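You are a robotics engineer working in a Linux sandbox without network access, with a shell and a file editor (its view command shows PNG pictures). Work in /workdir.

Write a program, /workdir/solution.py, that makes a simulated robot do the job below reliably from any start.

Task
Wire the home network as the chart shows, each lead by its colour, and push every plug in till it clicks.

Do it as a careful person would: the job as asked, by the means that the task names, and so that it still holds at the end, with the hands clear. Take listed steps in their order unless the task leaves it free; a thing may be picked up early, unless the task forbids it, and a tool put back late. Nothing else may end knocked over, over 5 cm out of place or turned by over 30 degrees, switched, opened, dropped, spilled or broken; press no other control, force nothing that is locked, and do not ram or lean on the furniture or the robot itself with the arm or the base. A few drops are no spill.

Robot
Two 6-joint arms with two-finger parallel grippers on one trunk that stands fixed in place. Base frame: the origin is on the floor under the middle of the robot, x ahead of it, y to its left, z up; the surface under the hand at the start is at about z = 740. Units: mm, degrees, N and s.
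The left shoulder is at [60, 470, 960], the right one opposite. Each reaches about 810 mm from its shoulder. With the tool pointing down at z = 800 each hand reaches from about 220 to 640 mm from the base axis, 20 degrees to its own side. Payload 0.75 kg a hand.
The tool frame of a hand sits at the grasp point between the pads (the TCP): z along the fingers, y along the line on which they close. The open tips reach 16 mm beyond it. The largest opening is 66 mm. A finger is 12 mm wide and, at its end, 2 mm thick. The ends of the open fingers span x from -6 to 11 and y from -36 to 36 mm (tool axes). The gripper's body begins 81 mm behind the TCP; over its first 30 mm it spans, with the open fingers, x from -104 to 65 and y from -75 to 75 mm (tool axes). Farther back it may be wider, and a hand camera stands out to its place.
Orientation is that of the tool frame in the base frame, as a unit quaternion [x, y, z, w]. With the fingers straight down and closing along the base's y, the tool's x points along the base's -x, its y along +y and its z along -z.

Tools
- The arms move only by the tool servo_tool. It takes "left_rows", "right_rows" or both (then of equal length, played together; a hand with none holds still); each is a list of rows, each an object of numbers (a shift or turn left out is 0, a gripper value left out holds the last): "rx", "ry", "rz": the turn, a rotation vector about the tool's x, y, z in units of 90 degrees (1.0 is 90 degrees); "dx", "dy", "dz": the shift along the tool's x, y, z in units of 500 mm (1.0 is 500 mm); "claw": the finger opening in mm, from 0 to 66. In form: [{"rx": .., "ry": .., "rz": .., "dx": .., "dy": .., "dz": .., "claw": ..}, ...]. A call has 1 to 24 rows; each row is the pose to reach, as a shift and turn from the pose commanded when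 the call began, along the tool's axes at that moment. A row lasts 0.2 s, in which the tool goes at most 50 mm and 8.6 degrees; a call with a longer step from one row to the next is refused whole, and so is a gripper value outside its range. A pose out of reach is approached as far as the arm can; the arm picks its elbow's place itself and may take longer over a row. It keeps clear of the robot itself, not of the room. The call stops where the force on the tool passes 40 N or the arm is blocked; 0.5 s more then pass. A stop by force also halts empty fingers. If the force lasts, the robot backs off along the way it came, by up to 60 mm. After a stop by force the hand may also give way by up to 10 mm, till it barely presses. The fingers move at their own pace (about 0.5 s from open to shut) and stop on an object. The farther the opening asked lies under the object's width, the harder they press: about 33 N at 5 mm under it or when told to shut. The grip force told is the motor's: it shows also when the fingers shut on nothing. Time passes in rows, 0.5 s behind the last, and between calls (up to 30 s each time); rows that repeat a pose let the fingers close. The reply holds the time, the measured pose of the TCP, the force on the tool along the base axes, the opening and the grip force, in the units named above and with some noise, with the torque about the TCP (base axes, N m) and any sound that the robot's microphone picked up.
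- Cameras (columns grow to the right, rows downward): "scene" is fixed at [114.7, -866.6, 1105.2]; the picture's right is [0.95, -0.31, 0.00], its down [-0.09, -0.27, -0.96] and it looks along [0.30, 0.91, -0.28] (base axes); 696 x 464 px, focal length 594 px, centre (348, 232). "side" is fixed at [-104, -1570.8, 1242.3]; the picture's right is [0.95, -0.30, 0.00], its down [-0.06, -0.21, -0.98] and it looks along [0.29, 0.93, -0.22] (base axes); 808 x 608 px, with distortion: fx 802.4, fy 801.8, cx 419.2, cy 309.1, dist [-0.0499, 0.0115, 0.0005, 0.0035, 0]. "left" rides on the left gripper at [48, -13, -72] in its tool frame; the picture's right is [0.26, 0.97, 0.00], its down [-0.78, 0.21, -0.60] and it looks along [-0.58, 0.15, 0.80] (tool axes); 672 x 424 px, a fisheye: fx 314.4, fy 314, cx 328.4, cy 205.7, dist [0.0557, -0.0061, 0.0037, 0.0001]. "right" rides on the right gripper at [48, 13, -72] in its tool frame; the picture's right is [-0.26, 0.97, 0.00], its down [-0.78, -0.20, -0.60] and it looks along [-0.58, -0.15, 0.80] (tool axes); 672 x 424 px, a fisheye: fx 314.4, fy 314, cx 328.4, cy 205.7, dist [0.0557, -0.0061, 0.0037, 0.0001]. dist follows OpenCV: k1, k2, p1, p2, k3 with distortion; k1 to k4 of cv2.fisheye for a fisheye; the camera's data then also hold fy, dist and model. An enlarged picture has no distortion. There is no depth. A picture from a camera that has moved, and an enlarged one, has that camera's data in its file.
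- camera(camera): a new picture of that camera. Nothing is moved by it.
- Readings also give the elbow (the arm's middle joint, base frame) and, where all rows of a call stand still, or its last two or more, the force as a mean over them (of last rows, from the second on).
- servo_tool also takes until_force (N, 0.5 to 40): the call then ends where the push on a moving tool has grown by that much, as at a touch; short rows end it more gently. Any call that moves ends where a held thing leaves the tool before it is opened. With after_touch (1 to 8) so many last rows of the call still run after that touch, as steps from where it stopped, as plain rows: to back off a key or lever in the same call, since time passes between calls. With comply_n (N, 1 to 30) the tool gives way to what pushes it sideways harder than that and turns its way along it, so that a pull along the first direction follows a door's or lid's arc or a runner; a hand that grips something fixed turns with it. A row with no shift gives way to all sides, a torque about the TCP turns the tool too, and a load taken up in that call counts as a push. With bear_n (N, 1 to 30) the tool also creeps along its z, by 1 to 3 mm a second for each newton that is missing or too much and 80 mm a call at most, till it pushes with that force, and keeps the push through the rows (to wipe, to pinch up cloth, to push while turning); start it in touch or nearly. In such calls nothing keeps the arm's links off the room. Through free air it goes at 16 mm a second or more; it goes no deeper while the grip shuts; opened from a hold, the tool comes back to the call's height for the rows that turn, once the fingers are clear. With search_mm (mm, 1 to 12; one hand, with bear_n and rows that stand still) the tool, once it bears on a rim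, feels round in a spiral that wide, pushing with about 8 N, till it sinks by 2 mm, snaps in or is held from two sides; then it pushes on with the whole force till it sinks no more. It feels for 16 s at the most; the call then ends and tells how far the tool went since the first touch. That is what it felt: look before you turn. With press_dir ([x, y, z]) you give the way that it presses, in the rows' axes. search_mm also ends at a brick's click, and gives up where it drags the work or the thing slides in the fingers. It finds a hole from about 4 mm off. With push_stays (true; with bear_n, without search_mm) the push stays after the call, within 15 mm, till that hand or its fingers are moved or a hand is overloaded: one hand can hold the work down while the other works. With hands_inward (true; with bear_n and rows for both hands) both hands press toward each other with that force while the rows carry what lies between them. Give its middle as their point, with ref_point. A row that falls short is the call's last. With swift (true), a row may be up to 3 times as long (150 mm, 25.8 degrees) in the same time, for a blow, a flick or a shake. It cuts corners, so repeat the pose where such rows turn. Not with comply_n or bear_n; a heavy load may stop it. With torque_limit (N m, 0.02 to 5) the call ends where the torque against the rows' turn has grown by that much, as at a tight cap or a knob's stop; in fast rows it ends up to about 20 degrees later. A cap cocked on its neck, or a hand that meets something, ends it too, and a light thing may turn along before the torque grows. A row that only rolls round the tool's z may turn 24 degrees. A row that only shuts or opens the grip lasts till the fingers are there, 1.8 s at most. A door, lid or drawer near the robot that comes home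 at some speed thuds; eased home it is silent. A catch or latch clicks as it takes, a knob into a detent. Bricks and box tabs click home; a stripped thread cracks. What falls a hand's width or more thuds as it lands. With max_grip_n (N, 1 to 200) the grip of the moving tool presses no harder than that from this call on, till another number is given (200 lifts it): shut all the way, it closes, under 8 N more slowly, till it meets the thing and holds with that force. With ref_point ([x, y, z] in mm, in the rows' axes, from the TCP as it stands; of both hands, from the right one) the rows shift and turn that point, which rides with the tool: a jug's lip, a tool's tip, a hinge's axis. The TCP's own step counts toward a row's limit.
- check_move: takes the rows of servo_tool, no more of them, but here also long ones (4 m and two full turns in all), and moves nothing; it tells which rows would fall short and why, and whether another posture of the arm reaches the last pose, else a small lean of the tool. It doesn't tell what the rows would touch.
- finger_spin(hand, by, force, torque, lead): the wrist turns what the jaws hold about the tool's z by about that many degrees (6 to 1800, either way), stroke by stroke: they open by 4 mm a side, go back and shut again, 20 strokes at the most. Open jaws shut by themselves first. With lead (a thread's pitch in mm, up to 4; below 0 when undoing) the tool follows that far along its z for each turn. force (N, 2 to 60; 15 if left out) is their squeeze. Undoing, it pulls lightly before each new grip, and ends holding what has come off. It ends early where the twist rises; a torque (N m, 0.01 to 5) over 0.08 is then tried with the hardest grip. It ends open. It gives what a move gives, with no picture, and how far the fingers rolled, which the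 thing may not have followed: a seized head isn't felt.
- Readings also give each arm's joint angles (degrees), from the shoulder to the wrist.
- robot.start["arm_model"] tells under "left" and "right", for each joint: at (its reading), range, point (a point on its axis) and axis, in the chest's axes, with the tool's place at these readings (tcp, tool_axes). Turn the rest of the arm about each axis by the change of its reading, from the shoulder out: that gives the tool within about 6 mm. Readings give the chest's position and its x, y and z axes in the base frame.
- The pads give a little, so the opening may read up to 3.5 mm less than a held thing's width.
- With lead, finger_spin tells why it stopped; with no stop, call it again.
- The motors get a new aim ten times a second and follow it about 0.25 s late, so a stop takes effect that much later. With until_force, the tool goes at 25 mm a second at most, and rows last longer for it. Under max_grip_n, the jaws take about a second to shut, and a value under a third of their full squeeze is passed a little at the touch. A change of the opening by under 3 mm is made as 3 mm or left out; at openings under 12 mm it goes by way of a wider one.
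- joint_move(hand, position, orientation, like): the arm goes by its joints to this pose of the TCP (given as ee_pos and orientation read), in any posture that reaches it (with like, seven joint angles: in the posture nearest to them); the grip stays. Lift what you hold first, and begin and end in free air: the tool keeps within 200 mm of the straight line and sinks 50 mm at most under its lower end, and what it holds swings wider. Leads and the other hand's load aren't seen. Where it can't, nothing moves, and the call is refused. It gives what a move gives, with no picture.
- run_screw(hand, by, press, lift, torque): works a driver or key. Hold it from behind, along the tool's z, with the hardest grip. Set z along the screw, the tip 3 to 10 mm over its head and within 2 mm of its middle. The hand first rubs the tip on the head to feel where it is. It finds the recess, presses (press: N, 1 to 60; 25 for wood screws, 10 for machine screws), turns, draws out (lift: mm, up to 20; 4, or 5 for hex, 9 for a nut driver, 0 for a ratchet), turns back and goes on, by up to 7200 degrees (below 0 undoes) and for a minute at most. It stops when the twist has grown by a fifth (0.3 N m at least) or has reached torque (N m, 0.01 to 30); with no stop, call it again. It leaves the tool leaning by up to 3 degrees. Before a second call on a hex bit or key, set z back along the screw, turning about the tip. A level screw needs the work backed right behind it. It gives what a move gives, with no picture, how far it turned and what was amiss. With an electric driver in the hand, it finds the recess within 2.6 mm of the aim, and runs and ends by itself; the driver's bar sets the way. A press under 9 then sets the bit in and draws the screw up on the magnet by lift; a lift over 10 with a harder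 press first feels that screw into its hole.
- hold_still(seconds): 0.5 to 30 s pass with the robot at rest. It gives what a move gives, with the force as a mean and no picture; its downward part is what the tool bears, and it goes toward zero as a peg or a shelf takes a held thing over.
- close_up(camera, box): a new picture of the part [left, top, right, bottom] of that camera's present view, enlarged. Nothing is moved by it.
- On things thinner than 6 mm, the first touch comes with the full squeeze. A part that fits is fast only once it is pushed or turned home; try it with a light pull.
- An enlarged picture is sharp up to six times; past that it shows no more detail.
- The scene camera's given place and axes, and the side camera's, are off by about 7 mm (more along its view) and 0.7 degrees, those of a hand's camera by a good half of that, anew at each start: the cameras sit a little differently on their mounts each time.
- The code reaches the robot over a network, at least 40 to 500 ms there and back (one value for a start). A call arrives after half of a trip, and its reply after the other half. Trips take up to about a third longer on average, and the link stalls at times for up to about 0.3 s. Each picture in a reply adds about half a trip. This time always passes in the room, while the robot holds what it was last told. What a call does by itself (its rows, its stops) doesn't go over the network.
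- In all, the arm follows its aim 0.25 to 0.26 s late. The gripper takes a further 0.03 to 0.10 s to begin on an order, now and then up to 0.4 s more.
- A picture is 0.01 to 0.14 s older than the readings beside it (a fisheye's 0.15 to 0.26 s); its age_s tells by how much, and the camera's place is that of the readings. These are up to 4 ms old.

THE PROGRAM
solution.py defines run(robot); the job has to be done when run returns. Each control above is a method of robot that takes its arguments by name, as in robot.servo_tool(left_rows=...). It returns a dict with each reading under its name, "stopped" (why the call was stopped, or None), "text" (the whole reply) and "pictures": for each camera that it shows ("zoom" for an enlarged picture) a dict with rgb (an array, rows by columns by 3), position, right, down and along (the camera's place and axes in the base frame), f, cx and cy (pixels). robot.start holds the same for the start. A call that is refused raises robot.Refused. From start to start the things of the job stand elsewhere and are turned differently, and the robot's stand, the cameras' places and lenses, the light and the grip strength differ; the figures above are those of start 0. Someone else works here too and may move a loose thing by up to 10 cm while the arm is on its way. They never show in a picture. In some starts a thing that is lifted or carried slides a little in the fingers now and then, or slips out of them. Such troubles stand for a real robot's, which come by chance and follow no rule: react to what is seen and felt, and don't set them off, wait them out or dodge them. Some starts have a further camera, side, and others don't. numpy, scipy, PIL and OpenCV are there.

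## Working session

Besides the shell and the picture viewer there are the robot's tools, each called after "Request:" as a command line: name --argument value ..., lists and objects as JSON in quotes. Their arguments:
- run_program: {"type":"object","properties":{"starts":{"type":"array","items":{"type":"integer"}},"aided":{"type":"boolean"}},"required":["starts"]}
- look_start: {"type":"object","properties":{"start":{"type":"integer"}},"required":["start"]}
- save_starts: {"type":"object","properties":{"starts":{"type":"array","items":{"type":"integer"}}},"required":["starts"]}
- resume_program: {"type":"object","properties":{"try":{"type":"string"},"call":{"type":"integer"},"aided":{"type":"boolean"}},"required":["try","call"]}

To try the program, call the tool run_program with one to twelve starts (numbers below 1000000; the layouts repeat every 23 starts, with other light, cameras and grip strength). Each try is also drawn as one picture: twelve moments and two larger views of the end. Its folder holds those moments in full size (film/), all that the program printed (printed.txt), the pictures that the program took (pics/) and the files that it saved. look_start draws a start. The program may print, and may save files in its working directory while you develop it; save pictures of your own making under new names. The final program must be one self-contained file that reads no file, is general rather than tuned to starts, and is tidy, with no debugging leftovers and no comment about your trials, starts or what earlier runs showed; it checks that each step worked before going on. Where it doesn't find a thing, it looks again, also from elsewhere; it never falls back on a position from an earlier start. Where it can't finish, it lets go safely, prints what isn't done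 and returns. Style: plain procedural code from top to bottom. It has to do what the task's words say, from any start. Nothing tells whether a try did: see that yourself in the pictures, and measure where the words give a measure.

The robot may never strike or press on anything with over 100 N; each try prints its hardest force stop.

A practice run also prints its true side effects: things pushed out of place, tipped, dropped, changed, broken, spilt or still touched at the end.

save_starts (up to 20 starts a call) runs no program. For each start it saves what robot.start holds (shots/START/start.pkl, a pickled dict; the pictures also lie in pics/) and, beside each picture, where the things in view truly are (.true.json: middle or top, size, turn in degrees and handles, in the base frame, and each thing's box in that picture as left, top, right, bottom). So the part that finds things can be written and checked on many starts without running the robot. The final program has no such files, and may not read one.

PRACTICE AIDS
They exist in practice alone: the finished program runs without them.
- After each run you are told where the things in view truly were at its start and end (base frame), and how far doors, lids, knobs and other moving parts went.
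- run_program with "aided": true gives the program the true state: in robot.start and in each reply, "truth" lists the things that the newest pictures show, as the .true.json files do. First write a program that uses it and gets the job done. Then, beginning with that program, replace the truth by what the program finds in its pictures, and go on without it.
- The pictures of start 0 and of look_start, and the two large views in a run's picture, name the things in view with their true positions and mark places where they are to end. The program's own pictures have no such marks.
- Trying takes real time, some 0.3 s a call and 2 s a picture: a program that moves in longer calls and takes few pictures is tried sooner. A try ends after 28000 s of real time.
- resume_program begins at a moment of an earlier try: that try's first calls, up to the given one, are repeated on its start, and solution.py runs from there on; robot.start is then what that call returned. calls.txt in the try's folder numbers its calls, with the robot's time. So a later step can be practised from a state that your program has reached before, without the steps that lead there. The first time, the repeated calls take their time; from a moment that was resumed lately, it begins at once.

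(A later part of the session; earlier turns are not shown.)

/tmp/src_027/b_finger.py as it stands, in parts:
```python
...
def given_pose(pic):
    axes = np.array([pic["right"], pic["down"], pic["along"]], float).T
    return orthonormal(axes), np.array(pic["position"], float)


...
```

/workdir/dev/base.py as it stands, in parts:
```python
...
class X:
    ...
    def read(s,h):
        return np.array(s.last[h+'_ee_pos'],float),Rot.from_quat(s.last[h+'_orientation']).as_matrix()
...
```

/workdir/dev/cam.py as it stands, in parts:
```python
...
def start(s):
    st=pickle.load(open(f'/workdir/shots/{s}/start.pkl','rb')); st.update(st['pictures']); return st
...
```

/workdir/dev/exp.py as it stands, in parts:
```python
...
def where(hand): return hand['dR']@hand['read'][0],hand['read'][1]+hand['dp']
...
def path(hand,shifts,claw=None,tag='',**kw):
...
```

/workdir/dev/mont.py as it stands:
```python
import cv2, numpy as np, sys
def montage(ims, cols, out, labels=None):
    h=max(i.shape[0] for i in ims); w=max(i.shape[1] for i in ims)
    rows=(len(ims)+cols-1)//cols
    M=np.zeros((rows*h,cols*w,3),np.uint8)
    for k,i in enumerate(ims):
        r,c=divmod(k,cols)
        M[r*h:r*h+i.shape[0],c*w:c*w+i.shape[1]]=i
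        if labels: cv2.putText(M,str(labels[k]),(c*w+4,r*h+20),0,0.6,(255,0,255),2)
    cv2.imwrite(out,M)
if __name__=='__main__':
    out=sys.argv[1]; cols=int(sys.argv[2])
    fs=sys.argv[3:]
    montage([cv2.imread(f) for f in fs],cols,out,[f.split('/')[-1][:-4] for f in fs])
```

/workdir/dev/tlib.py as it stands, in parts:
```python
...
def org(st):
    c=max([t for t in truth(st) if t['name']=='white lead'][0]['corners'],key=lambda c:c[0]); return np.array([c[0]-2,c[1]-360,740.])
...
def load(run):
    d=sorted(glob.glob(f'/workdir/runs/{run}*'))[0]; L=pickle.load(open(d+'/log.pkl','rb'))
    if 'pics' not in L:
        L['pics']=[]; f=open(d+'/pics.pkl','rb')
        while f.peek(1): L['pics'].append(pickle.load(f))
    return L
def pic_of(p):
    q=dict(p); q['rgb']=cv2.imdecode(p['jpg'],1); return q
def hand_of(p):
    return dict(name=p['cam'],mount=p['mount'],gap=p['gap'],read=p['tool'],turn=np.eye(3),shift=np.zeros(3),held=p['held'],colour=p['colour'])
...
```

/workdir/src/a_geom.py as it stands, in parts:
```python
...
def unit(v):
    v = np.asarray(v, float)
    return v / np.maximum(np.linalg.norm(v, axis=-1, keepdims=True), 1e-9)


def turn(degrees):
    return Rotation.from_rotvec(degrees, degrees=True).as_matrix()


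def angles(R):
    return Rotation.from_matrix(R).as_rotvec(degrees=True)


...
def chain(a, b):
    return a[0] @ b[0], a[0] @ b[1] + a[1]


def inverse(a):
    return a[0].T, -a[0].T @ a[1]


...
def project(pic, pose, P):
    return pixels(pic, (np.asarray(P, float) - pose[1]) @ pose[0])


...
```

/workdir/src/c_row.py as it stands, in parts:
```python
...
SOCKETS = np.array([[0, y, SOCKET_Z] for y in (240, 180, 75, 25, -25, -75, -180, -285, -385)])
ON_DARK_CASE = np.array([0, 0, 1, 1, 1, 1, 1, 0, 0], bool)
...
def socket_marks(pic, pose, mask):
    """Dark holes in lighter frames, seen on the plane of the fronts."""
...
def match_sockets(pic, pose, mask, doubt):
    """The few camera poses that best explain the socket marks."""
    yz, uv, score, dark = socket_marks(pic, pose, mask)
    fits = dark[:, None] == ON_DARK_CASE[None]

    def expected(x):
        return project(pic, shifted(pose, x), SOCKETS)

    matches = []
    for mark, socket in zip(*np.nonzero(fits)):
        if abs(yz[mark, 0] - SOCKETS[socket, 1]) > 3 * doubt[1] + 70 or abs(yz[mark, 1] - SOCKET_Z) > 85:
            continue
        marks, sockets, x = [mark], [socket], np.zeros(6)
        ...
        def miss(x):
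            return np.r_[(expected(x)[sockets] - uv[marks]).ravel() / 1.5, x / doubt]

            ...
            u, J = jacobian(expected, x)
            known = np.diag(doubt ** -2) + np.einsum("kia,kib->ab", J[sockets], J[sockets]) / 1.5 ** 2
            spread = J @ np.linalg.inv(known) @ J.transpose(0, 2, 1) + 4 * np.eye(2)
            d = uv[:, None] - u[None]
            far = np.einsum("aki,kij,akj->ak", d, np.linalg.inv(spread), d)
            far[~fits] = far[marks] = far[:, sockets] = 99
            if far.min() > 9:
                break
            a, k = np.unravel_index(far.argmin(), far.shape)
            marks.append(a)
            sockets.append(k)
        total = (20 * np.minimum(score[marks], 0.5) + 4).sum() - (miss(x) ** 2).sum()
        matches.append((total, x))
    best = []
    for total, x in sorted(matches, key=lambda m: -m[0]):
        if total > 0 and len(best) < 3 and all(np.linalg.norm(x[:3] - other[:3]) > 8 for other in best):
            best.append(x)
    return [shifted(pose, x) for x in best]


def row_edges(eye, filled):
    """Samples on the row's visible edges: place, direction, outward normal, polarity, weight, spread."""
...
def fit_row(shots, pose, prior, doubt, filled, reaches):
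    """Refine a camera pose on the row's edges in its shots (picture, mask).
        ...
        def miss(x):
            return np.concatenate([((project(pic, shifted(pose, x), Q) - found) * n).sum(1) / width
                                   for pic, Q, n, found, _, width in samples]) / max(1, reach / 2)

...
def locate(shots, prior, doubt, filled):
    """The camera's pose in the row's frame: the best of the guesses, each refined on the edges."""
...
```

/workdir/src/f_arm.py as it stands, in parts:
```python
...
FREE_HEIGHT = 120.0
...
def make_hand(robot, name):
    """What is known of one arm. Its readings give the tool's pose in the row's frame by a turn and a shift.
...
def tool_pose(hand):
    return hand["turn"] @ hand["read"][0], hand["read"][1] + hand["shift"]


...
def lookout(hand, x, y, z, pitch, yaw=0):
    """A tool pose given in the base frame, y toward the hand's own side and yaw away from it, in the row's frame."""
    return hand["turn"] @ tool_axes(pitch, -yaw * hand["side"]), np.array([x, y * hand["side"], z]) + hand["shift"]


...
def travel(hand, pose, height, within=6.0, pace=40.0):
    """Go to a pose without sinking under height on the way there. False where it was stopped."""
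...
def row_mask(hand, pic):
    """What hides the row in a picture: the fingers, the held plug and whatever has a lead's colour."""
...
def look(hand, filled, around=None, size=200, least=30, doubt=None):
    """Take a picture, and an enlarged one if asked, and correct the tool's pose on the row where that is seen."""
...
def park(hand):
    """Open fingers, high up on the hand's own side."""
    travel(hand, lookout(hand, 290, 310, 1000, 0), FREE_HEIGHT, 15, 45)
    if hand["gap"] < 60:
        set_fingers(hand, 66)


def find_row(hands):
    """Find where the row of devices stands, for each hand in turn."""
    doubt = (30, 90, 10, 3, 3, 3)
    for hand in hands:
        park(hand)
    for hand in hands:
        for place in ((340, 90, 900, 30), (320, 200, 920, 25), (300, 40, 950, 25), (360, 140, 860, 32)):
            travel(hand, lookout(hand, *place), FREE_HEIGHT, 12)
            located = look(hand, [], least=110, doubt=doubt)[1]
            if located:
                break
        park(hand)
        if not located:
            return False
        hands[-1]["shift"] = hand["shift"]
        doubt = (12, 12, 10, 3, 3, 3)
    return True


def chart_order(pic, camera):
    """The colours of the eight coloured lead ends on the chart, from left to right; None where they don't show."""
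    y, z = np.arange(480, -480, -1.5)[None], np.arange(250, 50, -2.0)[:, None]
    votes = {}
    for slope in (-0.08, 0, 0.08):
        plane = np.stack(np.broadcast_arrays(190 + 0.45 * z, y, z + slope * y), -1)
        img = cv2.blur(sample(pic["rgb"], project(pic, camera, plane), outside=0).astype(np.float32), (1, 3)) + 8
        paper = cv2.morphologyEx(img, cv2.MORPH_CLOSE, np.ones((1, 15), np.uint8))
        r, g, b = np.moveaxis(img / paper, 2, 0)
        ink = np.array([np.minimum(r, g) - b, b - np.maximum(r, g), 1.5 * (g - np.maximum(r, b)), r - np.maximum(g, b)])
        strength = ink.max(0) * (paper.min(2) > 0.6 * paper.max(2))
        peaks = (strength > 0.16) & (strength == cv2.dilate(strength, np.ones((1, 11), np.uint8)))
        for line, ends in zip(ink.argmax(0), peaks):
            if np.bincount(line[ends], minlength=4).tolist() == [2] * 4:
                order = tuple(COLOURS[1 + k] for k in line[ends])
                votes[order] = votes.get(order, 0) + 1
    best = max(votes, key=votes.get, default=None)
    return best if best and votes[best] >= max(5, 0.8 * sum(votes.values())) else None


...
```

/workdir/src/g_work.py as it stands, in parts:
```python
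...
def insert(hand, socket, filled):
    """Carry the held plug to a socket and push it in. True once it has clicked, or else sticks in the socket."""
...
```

```bash
cd /workdir && cat runs/031_start105812/pics/012_left.json; echo; cat dev/cam.py | head -30; cat > dev/t_find.py <<'E'
import sys,json; sys.path.insert(0,'/workdir/dev')
from tlib import *
d='/workdir/runs/031_start105812/pics/'
class R_: pass
r=R_(); r.start=start(105812); O=org(105812); print('O',O)
hands={n:make_hand(r,n) for n in('right','left')}
ims=[];lab=[]
for n,h in hands.items():
    given=chain(inverse(h['read']),given_pose(r.start['pictures'][n])); h['given']=given
    print(n,'mount',h['mount'][1]-given[1],angles(h['mount'][0]@given[0].T))
doubt=np.array((30,90,10,3,3,3.))
for f in ('005_right','007_right','012_left','015_left','017_left','020_left'):
    h=hands[f[4:]]; pic=json.load(open(d+f+'.json')); pic['rgb']=cv2.imread(d+f+'.png')[:,:,::-1].copy()
    h['read']=chain(given_pose(pic),inverse(h['given']))
    prior=chain(tool_pose(h),h['mount']); mask=row_mask(h,pic)
    cam,hits,share=locate([(pic,mask)],prior,doubt,[])
    R,p=chain(cam,inverse(h['mount']))
    print(f,hits,round(share,2),'shift',p-h['read'][1],'turn',angles(R@h['read'][0].T),'marks',len(socket_marks(pic,prior,mask)[0]))
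    if hits>=110 and share>0.6 and h['name']=='right': hands['left']['shift']=p-h['read'][1]; doubt=np.array((12,12,10,3,3,3.))
    im=pic['rgb'][:,:,::-1].copy(); im[mask]//=2
    for u in project(pic,cam,row_edges(cam[1],[])[0]): cv2.circle(im,tuple((u*8).astype(int)),8,(255,0,255),-1,cv2.LINE_AA,3)
    for u in socket_marks(pic,prior,mask)[1]: cv2.circle(im,tuple(u.astype(int)),7,(0,255,0),1)
    ims.append(im); lab.append(f)
montage(ims,2,'/workdir/viz/a.png',lab)
E
python3 dev/t_find.py
```

```text
{"position": [261.4, 75.4, 940.3], "right": [-0.2262, 0.9653, -0.13], "down": [0.3603, 0.2069, 0.9096], "along": [0.905, 0.159, -0.3947], "f": 314.4, "cx": 328.4, "cy": 205.7, "fy": 314.0, "dist": [0.0557, -0.0061, 0.0037, 0.0001], "model": "fisheye", "age_s": 0.195}
import numpy as np, cv2, pickle, json, glob
from scipy.spatial.transform import Rotation as Rot
np.set_printoptions(precision=2,suppress=True,linewidth=200)
def campose(p):
    R=np.array([p['right'],p['down'],p['along']],float).T
    u,_,vt=np.linalg.svd(R); return u@vt, np.array(p['position'],float)
def proj_c(p,Q):
    Q=np.asarray(Q,float)
    x,y,z=Q[...,0],Q[...,1],Q[...,2]
    m=p.get('model')
    if m=='fisheye':
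        r=np.hypot(x,y)+1e-9; t=np.arctan2(r,z); k=p['dist']; t2=t*t
        s=t*(1+t2*(k[0]+t2*(k[1]+t2*(k[2]+t2*k[3]))))/r
        a,b=x*s,y*s
    else:
        z=np.maximum(z,1e-3); a,b=x/z,y/z
        if m=='radial':
            k1,k2,p1,p2,k3=p['dist']; r2=a*a+b*b; g=1+r2*(k1+r2*(k2+r2*k3))
            a,b=a*g+2*p1*a*b+p2*(r2+2*a*a), b*g+p1*(r2+2*b*b)+2*p2*a*b
    return np.stack([p['f']*a+p['cx']-.5,p.get('fy',p['f'])*b+p['cy']-.5],-1)
def proj(p,P,pose=None):
    R,t=pose or campose(p)
    return proj_c(p,(np.asarray(P,float)-t)@R)
def rays_c(p,uv):
    uv=np.asarray(uv,float)
    a=(uv[...,0]+.5-p['cx'])/p['f']; b=(uv[...,1]+.5-p['cy'])/p.get('fy',p['f'])
    if p.get('model')=='fisheye':
        r=np.hypot(a,b)+1e-9; t=r.copy(); k=p['dist']
        for _ in range(12):
            t2=t*t; t=r/(1+t2*(k[0]+t2*(k[1]+t2*(k[2]+t2*k[3]))))
O [475.  85. 740.]
right mount [ 2.94  4.85 -4.97] [-0.21  0.21  0.13]
left mount [4.68 0.75 4.04] [-0.12  0.3   0.47]
005_right 105 0.27 shift [-470.6   -89.04 -737.08] turn [ 0.46 -1.56  1.65] marks 14
007_right 139 0.63 shift [-456.98 -173.49 -731.48] turn [-6.5  -3.3   3.54] marks 14
012_left 220 0.51 shift [-474.06 -185.27 -735.65] turn [ 1.35 -1.65 -3.87] marks 14
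015_left 188 0.49 shift [-469.64 -178.79 -736.85] turn [ 0.57 -1.24 -5.  ] marks 14
017_left 213 0.53 shift [-466.15 -186.21 -734.35] turn [ 1.57 -0.78 -2.74] marks 14
020_left 177 0.46 shift [-475.82 -184.24 -736.17] turn [ 0.97 -1.61 -5.11] marks 14
```

View /workdir/viz/a.png

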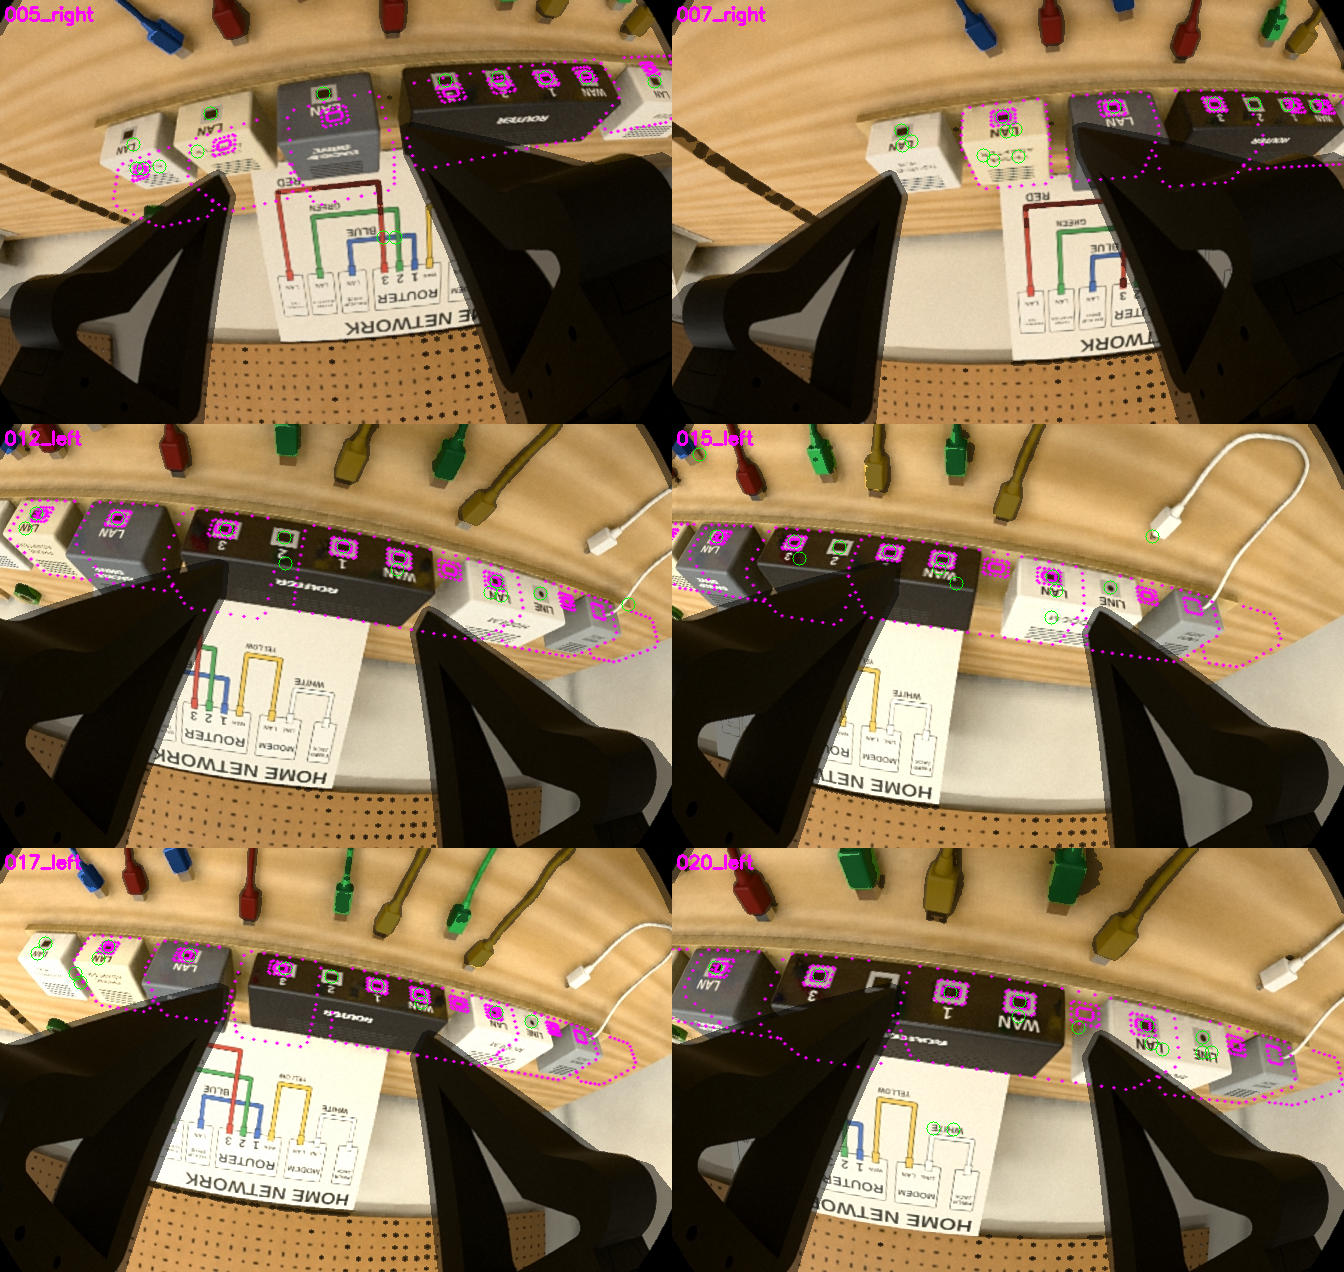

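```bash
cd /workdir && cat >> dev/t_find.py <<'E'
for f in ('005_right','007_right'):
    h=hands['right']; pic=json.load(open(d+f+'.json')); pic['rgb']=cv2.imread(d+f+'.png')[:,:,::-1].copy()
    h['read']=chain(given_pose(pic),inverse(h['given']))
    prior=chain(tool_pose(h),h['mount']); mask=row_mask(h,pic); doubt=np.array((30,90,10,3,3,3.))
    yz,uv,sc,dk=socket_marks(pic,prior,mask); print(f); print(np.c_[yz,uv,sc,dk])
    for g in match_sockets(pic,prior,mask,doubt):
        c,hits,share=fit_row([(pic,mask)],g,prior,doubt,[],(8,5,3,2)); print(' guess',g[1]-prior[1],angles(g[0]@prior[0].T),'->',c[1]-prior[1],hits,round(share,2))
    for dx in (15,25,35):
      for dy in (-95,-85,-75):
        c,hits,share=fit_row([(pic,mask)],(prior[0],prior[1]+[dx,dy,0]),prior,doubt,[],(8,5,3,2)); print(' true',dx,dy,c[1]-prior[1],angles(c[0]@prior[0].T),hits,round(share,2))
E
python3 dev/t_find.py | tail -n +10; for f in runs/02[789]*/log.txt runs/030*/log.txt; do awk '/chart/{exit} /look pic/{printf "%s %s %s %s | ", $5,$6,$7,$8}' $f; echo; done | sort | cut -c1-150 | awk '{n=gsub(/\|/,"|"); if(n!=2 || NR%4==0) print}'
```

```text
005_right
[[ 186.      9.    586.92   77.56    1.09    1.  ]
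 [  78.     -8.    498.07   77.38    0.82    1.  ]
 [ 133.      1.    545.78   77.03    0.81    1.  ]
 [  21.    -16.    445.12   80.48    0.77    1.  ]
 [ 291.     25.    654.86   81.1     0.72    0.  ]
 [-106.    -35.    323.12   93.61    0.64    1.  ]
 [-243.    -56.    210.62  113.78    0.51    0.  ]
 [ -77.    132.    383.22  237.88    0.26    0.  ]
 [-256.     -5.    197.88  151.4     0.22    0.  ]
 [-339.     -7.    143.44  168.5     0.22    0.  ]
 [ -67.    134.    395.88  237.71    0.2     0.  ]
 [-368.    -54.    133.19  144.27    0.19    1.  ]
 [-351.    -10.    136.9   168.92    0.19    0.  ]
 [-311.     -2.    159.97  166.05    0.19    0.  ]]
 guess [ 26.68 -78.78   2.02] [-1.13 -1.5   0.35] -> [ 27.74 -91.25   0.74] 104 0.26
 guess [ 9.14 -8.74  8.05] [-3.54 -3.27 -3.59] -> [ 10.3  -26.58   9.17] 79 0.2
 guess [   8.39 -128.32    7.1 ] [-2.2 -2.9 -1. ] -> [  10.94 -136.63    8.11] 89 0.25
 true 15 -95 [  19.44 -104.13   -0.64] [0.18 0.21 1.29] 71 0.19
 true 15 -85 [ 13.5  -75.42  -0.96] [-0.55  0.06 -1.14] 82 0.21
 true 15 -75 [ 15.78 -76.5   -0.66] [ 0.89  0.16 -0.32] 69 0.18
 true 25 -95 [ 24.4  -86.46  -0.87] [-1.08 -0.   -0.78] 77 0.21
 true 25 -85 [ 22.24 -88.05  -4.45] [ 1.05 -1.07  0.14] 89 0.23
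 true 25 -75 [ 24.19 -67.93  -5.2 ] [-0.1  -1.03 -1.37] 89 0.24
 true 35 -95 [ 31.37 -89.41  -0.51] [-0.39 -0.67 -0.87] 65 0.18
 true 35 -85 [ 35.18 -88.55  -2.79] [ 0.14 -0.78  0.3 ] 70 0.18
 true 35 -75 [ 31.36 -78.09  -1.44] [ 0.41 -1.12  0.19] 78 0.2
007_right
[[ 183.     32.    644.69  105.92    0.91    1.  ]
 [  86.     15.    582.13  103.96    0.89    1.  ]
 [ 135.     23.    615.16  104.37    0.88    1.  ]
 [  34.      5.    542.61  103.28    0.83    1.  ]
 [ -83.    -15.    442.81  106.98    0.82    1.  ]
 [-208.    -37.    330.95  116.75    0.68    0.  ]
 [-339.    -60.    229.82  130.98    0.49    0.  ]
 [-196.    -13.    343.94  129.44    0.24    1.  ]
 [-207.    -14.    334.16  131.07    0.24    1.  ]
 [-225.     22.    321.59  160.25    0.23    0.  ]
 [-336.    -35.    230.42  145.14    0.23    0.  ]
 [-235.     12.    311.71  155.01    0.2     0.  ]
 [-324.    -37.    239.16  141.37    0.19    1.  ]
 [-199.     25.    346.11  156.95    0.19    0.  ]]
 guess [ 39.51 -82.75   2.  ] [-3.8  -2.01  3.89] -> [ 40.56 -86.86   0.98] 141 0.45
 guess [  50.61 -194.37    1.27] [-3.71 -2.1   6.37] -> [  39.28 -173.4     1.71] 139 0.63
 guess [44.56 -3.32 -0.57] [-1.11 -1.28  5.55] -> [38.    5.07  0.26] 85 0.23
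 true 15 -95 [  5.68 -85.28   0.34] [-1.42 -1.14 -1.16] 79 0.26
 true 15 -85 [ 14.86 -86.35  -1.01] [ 0.71 -0.08 -0.08] 62 0.21
 true 15 -75 [ 16.33 -78.1   -1.21] [ 0.98 -0.06 -0.12] 68 0.23
 true 25 -95 [ 14.15 -98.54  -0.39] [-0.07 -1.3   0.59] 67 0.22
 true 25 -85 [ 29.36 -95.06  -7.08] [ 0.66 -0.68  1.75] 89 0.29
 true 25 -75 [ 20.83 -67.93  -1.34] [-0.89 -0.74 -0.54] 62 0.21
 true 35 -95 [ 35.79 -81.79  -1.02] [-1.2  -0.03 -1.6 ] 64 0.21
 true 35 -85 [ 23.13 -91.94  -2.51] [ 0.5  -1.72  0.84] 80 0.25
 true 35 -75 [ 32.47 -71.74  -1.98] [-0.86 -0.73 -0.3 ] 56 0.19
right True (183, 0.97) | left True (183, 0.87) | 
right True (203, 0.85) | left True (230, 0.91) | 
right True (208, 0.84) | left True (267, 0.87) | 
right True (218, 0.94) | left True (250, 0.92) | 
right True (234, 0.88) | left True (223, 0.93) | 
right True (255, 0.89) | left True (220, 0.92) | 
right True (266, 0.86) | left True (218, 0.92) | 
right True (287, 0.88) | left True (282, 0.94) | 
right True (304, 0.89) | left True (287, 0.93) | 
right True (331, 0.96) | left True (316, 0.93) | 
right True (353, 0.91) | left True (358, 0.94) | 
```

```bash
cd /workdir && for a in 4.5 6 9; do echo "== $a"; sed "s/(30,90,10,3,3,3.)/(30,90,10,$a,$a,$a)/; s/(12,12,10,3,3,3.)/(12,12,10,$a,$a,$a)/; /^for f in ('005_right','007_right'):/,\$d" dev/t_find.py > /tmp/t.py; python3 /tmp/t.py | tail -n +4; done; python3 - <<'E'
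import glob,re,numpy as np
A=[]
for f in sorted(glob.glob('/workdir/runs/02[3-9]*/log.txt')+glob.glob('/workdir/runs/030*/log.txt')):
    L=[]
    for l in open(f):
        m=re.search(r'look pic \d+ (\w+) True .*\] \[(.*)\]',l)
        if m: L.append((m[1],np.array(m[2].split(),float)))
    for n in('right','left'):
        v=[a for b,a in L if b==n]
        if v: A.append((np.linalg.norm(v[0]),np.linalg.norm(v,axis=1).max(),f[14:30],n,v[0]))
A.sort(key=lambda a:-a[0]); print(len(A),np.percentile([a[0] for a in A],[50,75,90,100]))
for a in A[:10]: print(round(a[0],1),round(a[1],1),*a[2:])
E
```

```text
== 4.5
005_right 196 0.59 shift [-460.37 -190.97 -734.22] turn [-2.85 -5.34  6.27] marks 14
007_right 191 0.6 shift [-459.21  -81.13 -734.04] turn [-4.64 -3.65  4.74] marks 14
012_left 368 0.94 shift [-472.63  -88.41 -738.  ] turn [ 2.   -1.93 -3.02] marks 14
015_left 316 0.97 shift [-470.68  -87.41 -736.98] turn [ 2.02 -1.36 -3.19] marks 14
017_left 367 0.9 shift [-469.73  -87.74 -736.66] turn [ 1.78 -1.71 -2.54] marks 14
020_left 318 0.99 shift [-472.96  -89.01 -738.21] turn [ 2.   -1.67 -3.41] marks 13
== 6
== 9
95 [2.8618176  3.84492222 4.53870221 8.52525659]
8.5 9.4 029_start104/log right [-4.8 -5.8  4. ]
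7.4 7.9 029_start110/log left [ 2.5 -2.6 -6.5]
7.3 7.8 027_start18/log. left [ 2.4 -2.7 -6.4]
6.0 6.9 027_start28/log. right [ 3.6  3.2 -3.6]
6.0 6.9 029_start120/log right [ 3.6  3.2 -3.6]
5.9 5.9 028_start97/log. right [ 3.6  2.9 -3.6]
5.1 5.7 026_start5/log.t right [ 3.9  2.9 -1.5]
5.1 5.9 025_start5/log.t right [ 3.9  2.9 -1.4]
4.7 5.7 029_start106/log left [-2.7  0.9  3.7]
4.5 5.5 028_start101/log right [ 2.1  2.7 -3. ]Traceback (most recent call last):
  File "/tmp/t.py", line 16, in <module>
    cam,hits,share=locate([(pic,mask)],prior,doubt,[])
                   ~~~~~~^^^^^^^^^^^^^^^^^^^^^^^^^^^^^
  File "<string>", line 179, in locate
  File "<string>", line 57, in match_sockets
ValueError: Integers to negative integer powers are not allowed.
Traceback (most recent call last):
  File "/tmp/t.py", line 16, in <module>
    cam,hits,share=locate([(pic,mask)],prior,doubt,[])
                   ~~~~~~^^^^^^^^^^^^^^^^^^^^^^^^^^^^^
  File "<string>", line 179, in locate
  File "<string>", line 57, in match_sockets
ValueError: Integers to negative integer powers are not allowed.
```

View /workdir/viz/a.png

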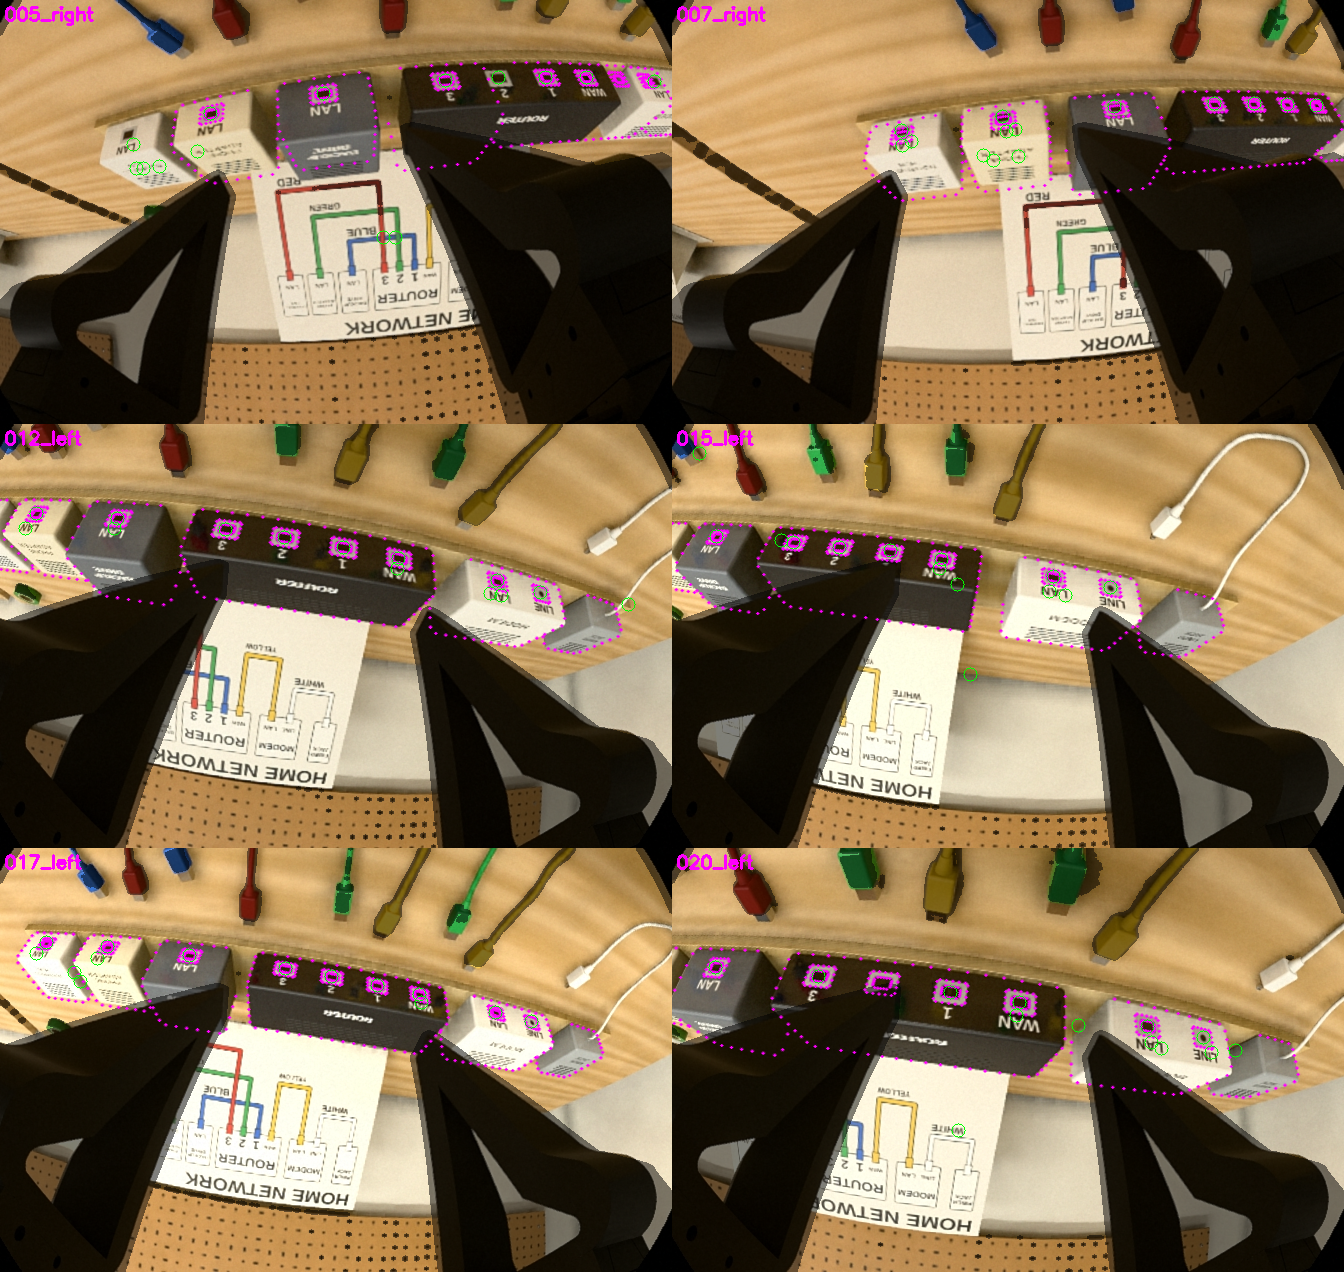

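```bash
cd /workdir && cat > dev/mk_first.py <<'E'
import sys,json,os; sys.path.insert(0,'/workdir/dev')
from tlib import *
out=[]
for d in sorted(glob.glob('/workdir/runs/02[5-9]*')+glob.glob('/workdir/runs/030*')):
    try:
        if os.path.exists(d+'/pics.pkl'):
            f=open(d+'/pics.pkl','rb'); P=[pickle.load(f) for _ in range(4)]
        else: P=pickle.load(open(d+'/log.pkl','rb'))['pics'][:4]
    except Exception as e: print('skip',d[14:],type(e).__name__); continue
    for n in('right','left'):
        L=[p for p in P if p['cam']==n and 'prior' in p and not np.allclose(p['prior'][1],p['tool'][1])]
        if L: out.append(dict({k:v for k,v in L[0].items() if k!='truth'},run=d[14:]))
d='/workdir/runs/031_start105812/pics/'
class R_: pass
r=R_(); r.start=start(105812)
for f in ('005_right','007_right','012_left','015_left','017_left','020_left'):
    n=f[4:]; h=make_hand(r,n); given=chain(inverse(h['read']),given_pose(r.start['pictures'][n]))
    p=json.load(open(d+f+'.json')); read=chain(given_pose(p),inverse(given))
    t,s=([-4.8,-5.8,4],[-466,-78,-737]) if n=='right' else ([2,-1.7,-3],[-472,-88,-738])
    p.update(jpg=cv2.imencode('.png',cv2.imread(d+f+'.png')[:,:,::-1])[1],cam=n,mount=h['mount'],gap=h['gap'],read=read,tool=(turn(t)@read[0],read[1]+s),held=None,colour=None,run='031_105812_'+f)
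    out.append(p)
pickle.dump(out,open('/tmp/first.pkl','wb')); print(len(out))
E
python3 dev/mk_first.py
cat > dev/t_first.py <<'E'
"""t_first.py ANGLE_DOUBT EXTRA_TILT [part]: wide search on logged first looks."""
import sys,os; sys.path.insert(0,'/workdir/dev')
from tlib import *
import tlib
src=open('/workdir/src/c_row.py').read()
for pair in filter(None,os.environ.get('P','').split('@@')):
    a,b=pair.split('=>'); assert a in src,a; src=src.replace(a,b)
exec(src,tlib.__dict__)
a,tilt=float(sys.argv[1]),float(sys.argv[2]); rng=np.random.default_rng(1); res=[]; t0=time.time()
for p in pickle.load(open(os.environ.get('F','/tmp/first.pkl'),'rb')):
    h=hand_of(p); pic=pic_of(p); R=turn(unit(rng.normal(size=3))*tilt)@p['tool'][0] if tilt else p['read'][0]
    prior=chain((R,p['read'][1]+[-500,0,-740]),h['mount'])
    cam,hits,share=tlib.locate([(pic,row_mask(h,pic))],prior,np.array([30,90,10,a,a,a]),[])
    T=chain(cam,inverse(h['mount'])); e=np.linalg.norm(T[1]-p['tool'][1]); ea=np.linalg.norm(angles(T[0]@p['tool'][0].T))
    ok=e<14 and ea<2.5; res.append((ok,hits,share))
    if not ok or share<0.75: print(' ',p['run'],p['cam'],'ok' if ok else 'WRONG',hits,round(share,2),round(e),round(ea,1))
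res=np.array(res); g=res[:,0]>0
print(sys.argv[1:],'right',int(g.sum()),'of',len(g),'min share',res[g,2].min().round(2),'min hits',res[g,1].min(),'s/look',round((time.time()-t0)/len(g),2))
E
export OMP_NUM_THREADS=1; python3 dev/t_first.py 3 0 > /tmp/o1 & python3 dev/t_first.py 3 10 > /tmp/o2; wait; cat /tmp/o1; tail -12 /tmp/o2
```

```text
skip 028_start100 FileNotFoundError
skip 028_start103 FileNotFoundError
skip 028_start97 FileNotFoundError
94
  025_start5 right WRONG 66 0.61 10 3.4
  026_start5 right WRONG 52 0.49 9 3.4
  031_105812_005_right right WRONG 105 0.27 12 7.2
  031_105812_007_right right WRONG 139 0.63 96 3.1
['3', '0'] right 90 of 94 min share 0.81 min hits 104.0 s/look 0.99
  029_start114 left WRONG 79 0.36 8 7.9
  030_start115 right WRONG 195 0.77 12 3.2
  030_start118 left WRONG 148 0.54 28 5.9
  030_start121 left WRONG 265 0.84 12 3.0
  030_start123 left WRONG 90 0.32 21 7.0
  030_start124 left WRONG 180 0.85 14 3.6
  030_start125 right WRONG 134 0.51 119 5.5
  030_start131 left WRONG 161 0.81 12 3.0
  031_105812_005_right right WRONG 328 0.8 8 3.1
  031_105812_012_left left WRONG 185 0.43 23 6.8
  031_105812_017_left left WRONG 193 0.49 85 3.6
['3', '10'] right 66 of 94 min share 0.5 min hits 130.0 s/look 0.99
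```

```bash
cd /workdir && cp src/c_row.py /tmp/c_row_old.py && python3 - <<'E'
s=open('src/c_row.py').read()
s=s.replace('''    fits = dark[:, None] == ON_DARK_CASE[None]
''','''    fits, worth = dark[:, None] == ON_DARK_CASE[None], 20 * np.minimum(score, 0.5) + 4
''')
s=s.replace('''            a, k = np.unravel_index(far.argmin(), far.shape)
''','''            a, k = np.unravel_index(np.where(far > 9, np.inf, far - worth[:, None]).argmin(), far.shape)
''')
s=s.replace('''        total = (20 * np.minimum(score[marks], 0.5) + 4).sum() - (miss(x) ** 2).sum()
        matches.append((total, x))
''','''        matches.append((worth[marks].sum() - (miss(x) ** 2).sum(), x))
''')
s=s.replace('''    """The few camera poses that best explain the socket marks."""''','''    """The few camera poses that best explain the socket marks. Clear marks are matched before faint ones."""''')
open('src/c_row.py','w').write(s)
E
export OMP_NUM_THREADS=1; (python3 dev/t_first.py 3 0; python3 dev/t_first.py 5 0) > /tmp/o1 & (python3 dev/t_first.py 3 10 | tail -1;  python3 dev/t_first.py 5 10) > /tmp/o2; wait; cat /tmp/o1 /tmp/o2
```

```text
  025_start5 right WRONG 66 0.61 10 3.4
  026_start5 right WRONG 52 0.49 9 3.4
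['3', '0'] right 92 of 94 min share 0.81 min hits 104.0 s/look 1.04
['5', '0'] right 94 of 94 min share 0.81 min hits 104.0 s/look 1.06
['3', '10'] right 74 of 94 min share 0.79 min hits 163.0 s/look 1.04
  025_start5 right WRONG 58 0.46 35 7.7
  025_start5 left WRONG 49 0.31 31 9.2
  026_start5 right WRONG 43 0.34 47 8.5
  026_start5 left WRONG 56 0.43 46 8.6
  027_start15 right WRONG 189 0.5 120 4.6
  027_start28 left WRONG 106 0.51 33 8.0
  029_start105 right WRONG 114 0.5 39 9.5
  029_start113 right WRONG 174 0.51 121 5.7
  030_start124 left WRONG 186 0.89 10 2.7
['5', '10'] right 85 of 94 min share 0.78 min hits 149.0 s/look 1.05
```

```bash
cd /workdir && cat > dev/t_first2.py <<'E'
import sys,os; sys.path.insert(0,'/workdir/dev')
from tlib import *
rng=np.random.default_rng(1); ims=[];lab=[]
for p in pickle.load(open('/tmp/first.pkl','rb')):
    w=unit(rng.normal(size=3))*10
    if (p['run'],p['cam']) not in [('027_start15','right'),('027_start28','left'),('029_start105','right'),('029_start113','right')]: continue
    h=hand_of(p); pic=pic_of(p); prior=chain((turn(w)@p['tool'][0],p['read'][1]+[-500,0,-740]),h['mount']); mask=row_mask(h,pic)
    true=chain(p['tool'],h['mount']); doubt=np.array([30,90,10,5,5,5.])
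    yz,uv,sc,dk=socket_marks(pic,prior,mask); e=np.linalg.norm(uv[:,None]-project(pic,true,SOCKETS),axis=2)
    print(p['run'],p['cam'],w,true[1]-prior[1]); print(' '.join(f"{'S%d'%e[i].argmin() if e[i].min()<6 else '--'}:{sc[i]:.2f}{'d' if dk[i] else ''}@{yz[i,1]:.0f}" for i in range(len(sc))))
    for g in match_sockets(pic,prior,mask,doubt): print('  guess',g[1]-true[1],angles(g[0]@true[0].T))
E
python3 dev/t_first2.py
```

```text
027_start15 right [-8.23 -1.82 -5.39] [-19.49 -43.32  12.98]
S2:1.25d@33 S6:1.14d@51 S7:1.10@59 S1:1.07@24 S0:0.97@21 S5:0.97d@43 S8:0.88@69 S3:0.76d@34 --:0.64d@42 --:0.46d@133 --:0.34@36 --:0.34@-32 --:0.28@-44 --:0.27@40
  guess [ -4.04   3.07 -11.82] [-1.82 -1.47  0.38]
  guess [ 20.43 128.75 -14.37] [-2.76 -0.21 -4.46]
  guess [ 16.78  38.87 -13.77] [-3.99 -0.49 -6.18]
027_start28 left [ 1.85  0.69 -9.8 ] [-28.6    2.65  -1.23]
S1:1.09@56 S2:1.04d@43 S6:0.61@1 --:0.44d@53 --:0.27@71 --:0.15@135 --:0.14@-65 --:0.13@64 --:0.12@92
  guess [ 7.22 83.57  1.74] [ -8.11   0.99 -12.55]
  guess [ 8.22 39.18  1.42] [ 0.8   2.09 -8.56]
  guess [11.74  5.83  1.29] [-5.66  1.39 -8.68]
029_start105 right [-7.73  3.64 -5.2 ] [-34.64 -49.11  -5.24]
S6:1.09d@44 S1:0.98@20 S5:0.96d@37 S0:0.68@17 S2:0.63d@25 --:0.27@32 --:0.26@36 --:0.16@17 --:0.15d@55 --:0.15@129 --:0.13@111
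  guess [19.62 54.12  7.18] [-5.33  3.09 -8.13]
  guess [ 28.26 136.72   5.79] [-3.49  3.81 -5.39]
  guess [  8.52 132.07   9.07] [-11.06   2.1  -17.18]
029_start113 right [-8.56  4.25 -2.94] [-30.64 -37.69  -1.74]
S8:1.32@62 S6:1.05d@38 S1:1.04@-1 S5:0.99d@27 S0:0.81@-7 S2:0.78d@10 --:0.45d@21 --:0.32@9 --:0.32@16 --:0.29@139 S3:0.19d@13 --:0.19@143 --:0.16@106 --:0.15@-14
  guess [6.85 1.64 5.21] [-1.6   2.15  0.55]
  guess [ 32.25 127.73   2.36] [-2.78  3.72 -4.26]
  guess [ 41.49 -52.43   0.64] [1.64 4.35 2.27]
```

```bash
cd /workdir && python3 - <<'E'
s=open('src/f_arm.py').read()
a=s.index('def find_row(hands):'); b=s.index('def chart_order(')
s=s[:a]+'''def find_row(hands):
    """Find where the row of devices stands. The hands look from place after place till they agree on it."""
    for hand in hands:
        park(hand)
    for place in ((340, 90, 900, 30), (320, 200, 920, 25), (300, 40, 950, 25), (360, 140, 860, 32),
                  (310, 130, 880, 35), (350, 60, 930, 20)):
        for hand in hands:
            if not hand["fixes"]:
                travel(hand, lookout(hand, *place), FREE_HEIGHT, 12)
                look(hand, [], least=100, doubt=(30, 90, 10, 5, 5, 5))
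                park(hand)
        if all(hand["fixes"] for hand in hands):
            if np.linalg.norm(hands[0]["shift"] - hands[1]["shift"]) < 38:
                return True
            for hand in hands:
                hand["fixes"] = []
    return False


'''+s[b:]
open('src/f_arm.py','w').write(s)
E
python3 - <<'E'
import glob,re,numpy as np
A=[]
for f in sorted(glob.glob('/workdir/runs/02[7-9]*/log.txt')+glob.glob('/workdir/runs/030*/log.txt')):
    S={}
    for l in open(f):
        m=re.search(r'look pic \d+ (\w+) True \(.*?\) \[(.*?)\]',l)
        if m: S.setdefault(m[1],np.array(m[2].split(),float))
        if len(S)==2: A.append(np.linalg.norm(S['left']-S['right'])); break
print(len(A),np.round(np.sort(A)[-8:],1),np.median(A))
E
cat > dev/t_looks.py <<'E'
"""t_looks.py RUN..: old against new matcher on logged looks."""
import sys; sys.path.insert(0,'/workdir/dev')
from tlib import *
import tlib
old=dict(tlib.__dict__); exec(open('/tmp/c_row_old.py').read(),old)
n=diff=0
for run in sys.argv[1:]:
    P=load(run)['pics']
    for p in [p for p in P if 'prior' in p and p.get('model')=='fisheye'][2::3]:
        h=hand_of(p); pic=pic_of(p); prior=chain(p['prior'],h['mount']); doubt=min(1.8+p['tool'][1][2]/130,6)*np.repeat([1,.28],3); m=row_mask(h,pic)
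        a=old['match_sockets'](pic,prior,m,doubt); b=match_sockets(pic,prior,m,doubt); n+=1
        if len(a)!=len(b) or any(np.linalg.norm(x[1]-y[1])>0.3 for x,y in zip(a,b)):
            A=old['locate']([(pic,m)],prior,doubt,p['filled']); B=locate([(pic,m)],prior,doubt,p['filled'])
            if np.linalg.norm(A[0][1]-B[0][1])>0.5: diff+=1; print(run,p['tag'],A[1],round(A[2],2),'->',B[1],round(B[2],2))
print(n,'looks',diff,'differ')
E
export OMP_NUM_THREADS=1; python3 dev/t_looks.py 029_start104 029_start107 029_start110 030_start116 030_start122 > /tmp/o1 & python3 dev/t_looks.py 029_start108 029_start120 030_start123 030_start126 030_start118; wait; cat /tmp/o1
```

```text
45 [14.6 14.9 21.7 21.9 21.9 22.2 22.2 22.3] 7.772387020729189
343 looks 0 differ
304 looks 0 differ
```

Request:
save_starts --starts '[2000,2001,2002,2003,2004,2005,2006,2007,2008,2009,2010,2011,2012,2013,2014,2015,2016,2017,2018,2019]'

```text
shots/2000: start.pkl, pics/000_scene.true.json, pics/000_right.true.json, pics/000_left.true.json, pics/000_side.true.json
shots/2001: start.pkl, pics/000_scene.true.json, pics/000_right.true.json, pics/000_left.true.json, pics/000_side.true.json
shots/2002: start.pkl, pics/000_scene.true.json, pics/000_right.true.json, pics/000_left.true.json, pics/000_side.true.json
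shots/2003: start.pkl, pics/000_scene.true.json, pics/000_right.true.json, pics/000_left.true.json, pics/000_side.true.json
shots/2004: start.pkl, pics/000_scene.true.json, pics/000_right.true.json, pics/000_left.true.json, pics/000_side.true.json
shots/2005: start.pkl, pics/000_scene.true.json, pics/000_right.true.json, pics/000_left.true.json, pics/000_side.true.json
shots/2006: start.pkl, pics/000_scene.true.json, pics/000_right.true.json, pics/000_left.true.json, pics/000_side.true.json
shots/2007: start.pkl, pics/000_scene.true.json, pics/000_right.true.json, pics/000_left.true.json, pics/000_side.true.json
shots/2008: start.pkl, pics/000_scene.true.json, pics/000_right.true.json, pics/000_left.true.json, pics/000_side.true.json
shots/2009: start.pkl, pics/000_scene.true.json, pics/000_right.true.json, pics/000_left.true.json, pics/000_side.true.json
shots/2010: start.pkl, pics/000_scene.true.json, pics/000_right.true.json, pics/000_left.true.json, pics/000_side.true.json
shots/2011: start.pkl, pics/000_scene.true.json, pics/000_right.true.json, pics/000_left.true.json, pics/000_side.true.json
shots/2012: start.pkl, pics/000_scene.true.json, pics/000_right.true.json, pics/000_left.true.json, pics/000_side.true.json
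shots/2013: start.pkl, pics/000_scene.true.json, pics/000_right.true.json, pics/000_left.true.json, pics/000_side.true.json
shots/2014: start.pkl, pics/000_scene.true.json, pics/000_right.true.json, pics/000_left.true.json, pics/000_side.true.json
shots/2015: start.pkl, pics/000_scene.true.json, pics/000_right.true.json, pics/000_left.true.json, pics/000_side.true.json
shots/2016: start.pkl, pics/000_scene.true.json, pics/000_right.true.json, pics/000_left.true.json, pics/000_side.true.json
shots/2017: start.pkl, pics/000_scene.true.json, pics/000_right.true.json, pics/000_left.true.json, pics/000_side.true.json
shots/2018: start.pkl, pics/000_scene.true.json, pics/000_right.true.json, pics/000_left.true.json, pics/000_side.true.json
shots/2019: start.pkl, pics/000_scene.true.json, pics/000_right.true.json, pics/000_left.true.json, pics/000_side.true.json
```

Request:
save_starts --starts '[2020,2021,2022,2023,2024,2025,2026,2027,2028,2029,2030,2031,2032,2033,2034,2035,2036,2037,2038,2039]'

```text
shots/2020: start.pkl, pics/000_scene.true.json, pics/000_right.true.json, pics/000_left.true.json, pics/000_side.true.json
shots/2021: start.pkl, pics/000_scene.true.json, pics/000_right.true.json, pics/000_left.true.json, pics/000_side.true.json
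shots/2022: start.pkl, pics/000_scene.true.json, pics/000_right.true.json, pics/000_left.true.json, pics/000_side.true.json
shots/2023: start.pkl, pics/000_scene.true.json, pics/000_right.true.json, pics/000_left.true.json, pics/000_side.true.json
shots/2024: start.pkl, pics/000_scene.true.json, pics/000_right.true.json, pics/000_left.true.json, pics/000_side.true.json
shots/2025: start.pkl, pics/000_scene.true.json, pics/000_right.true.json, pics/000_left.true.json, pics/000_side.true.json
shots/2026: start.pkl, pics/000_scene.true.json, pics/000_right.true.json, pics/000_left.true.json, pics/000_side.true.json
shots/2027: start.pkl, pics/000_scene.true.json, pics/000_right.true.json, pics/000_left.true.json, pics/000_side.true.json
shots/2028: start.pkl, pics/000_scene.true.json, pics/000_right.true.json, pics/000_left.true.json, pics/000_side.true.json
shots/2029: start.pkl, pics/000_scene.true.json, pics/000_right.true.json, pics/000_left.true.json, pics/000_side.true.json
shots/2030: start.pkl, pics/000_scene.true.json, pics/000_right.true.json, pics/000_left.true.json, pics/000_side.true.json
shots/2031: start.pkl, pics/000_scene.true.json, pics/000_right.true.json, pics/000_left.true.json, pics/000_side.true.json
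shots/2032: start.pkl, pics/000_scene.true.json, pics/000_right.true.json, pics/000_left.true.json, pics/000_side.true.json
shots/2033: start.pkl, pics/000_scene.true.json, pics/000_right.true.json, pics/000_left.true.json, pics/000_side.true.json
shots/2034: start.pkl, pics/000_scene.true.json, pics/000_right.true.json, pics/000_left.true.json, pics/000_side.true.json
shots/2035: start.pkl, pics/000_scene.true.json, pics/000_right.true.json, pics/000_left.true.json, pics/000_side.true.json
shots/2036: start.pkl, pics/000_scene.true.json, pics/000_right.true.json, pics/000_left.true.json, pics/000_side.true.json
shots/2037: start.pkl, pics/000_scene.true.json, pics/000_right.true.json, pics/000_left.true.json, pics/000_side.true.json
shots/2038: start.pkl, pics/000_scene.true.json, pics/000_right.true.json, pics/000_left.true.json, pics/000_side.true.json
shots/2039: start.pkl, pics/000_scene.true.json, pics/000_right.true.json, pics/000_left.true.json, pics/000_side.true.json
```

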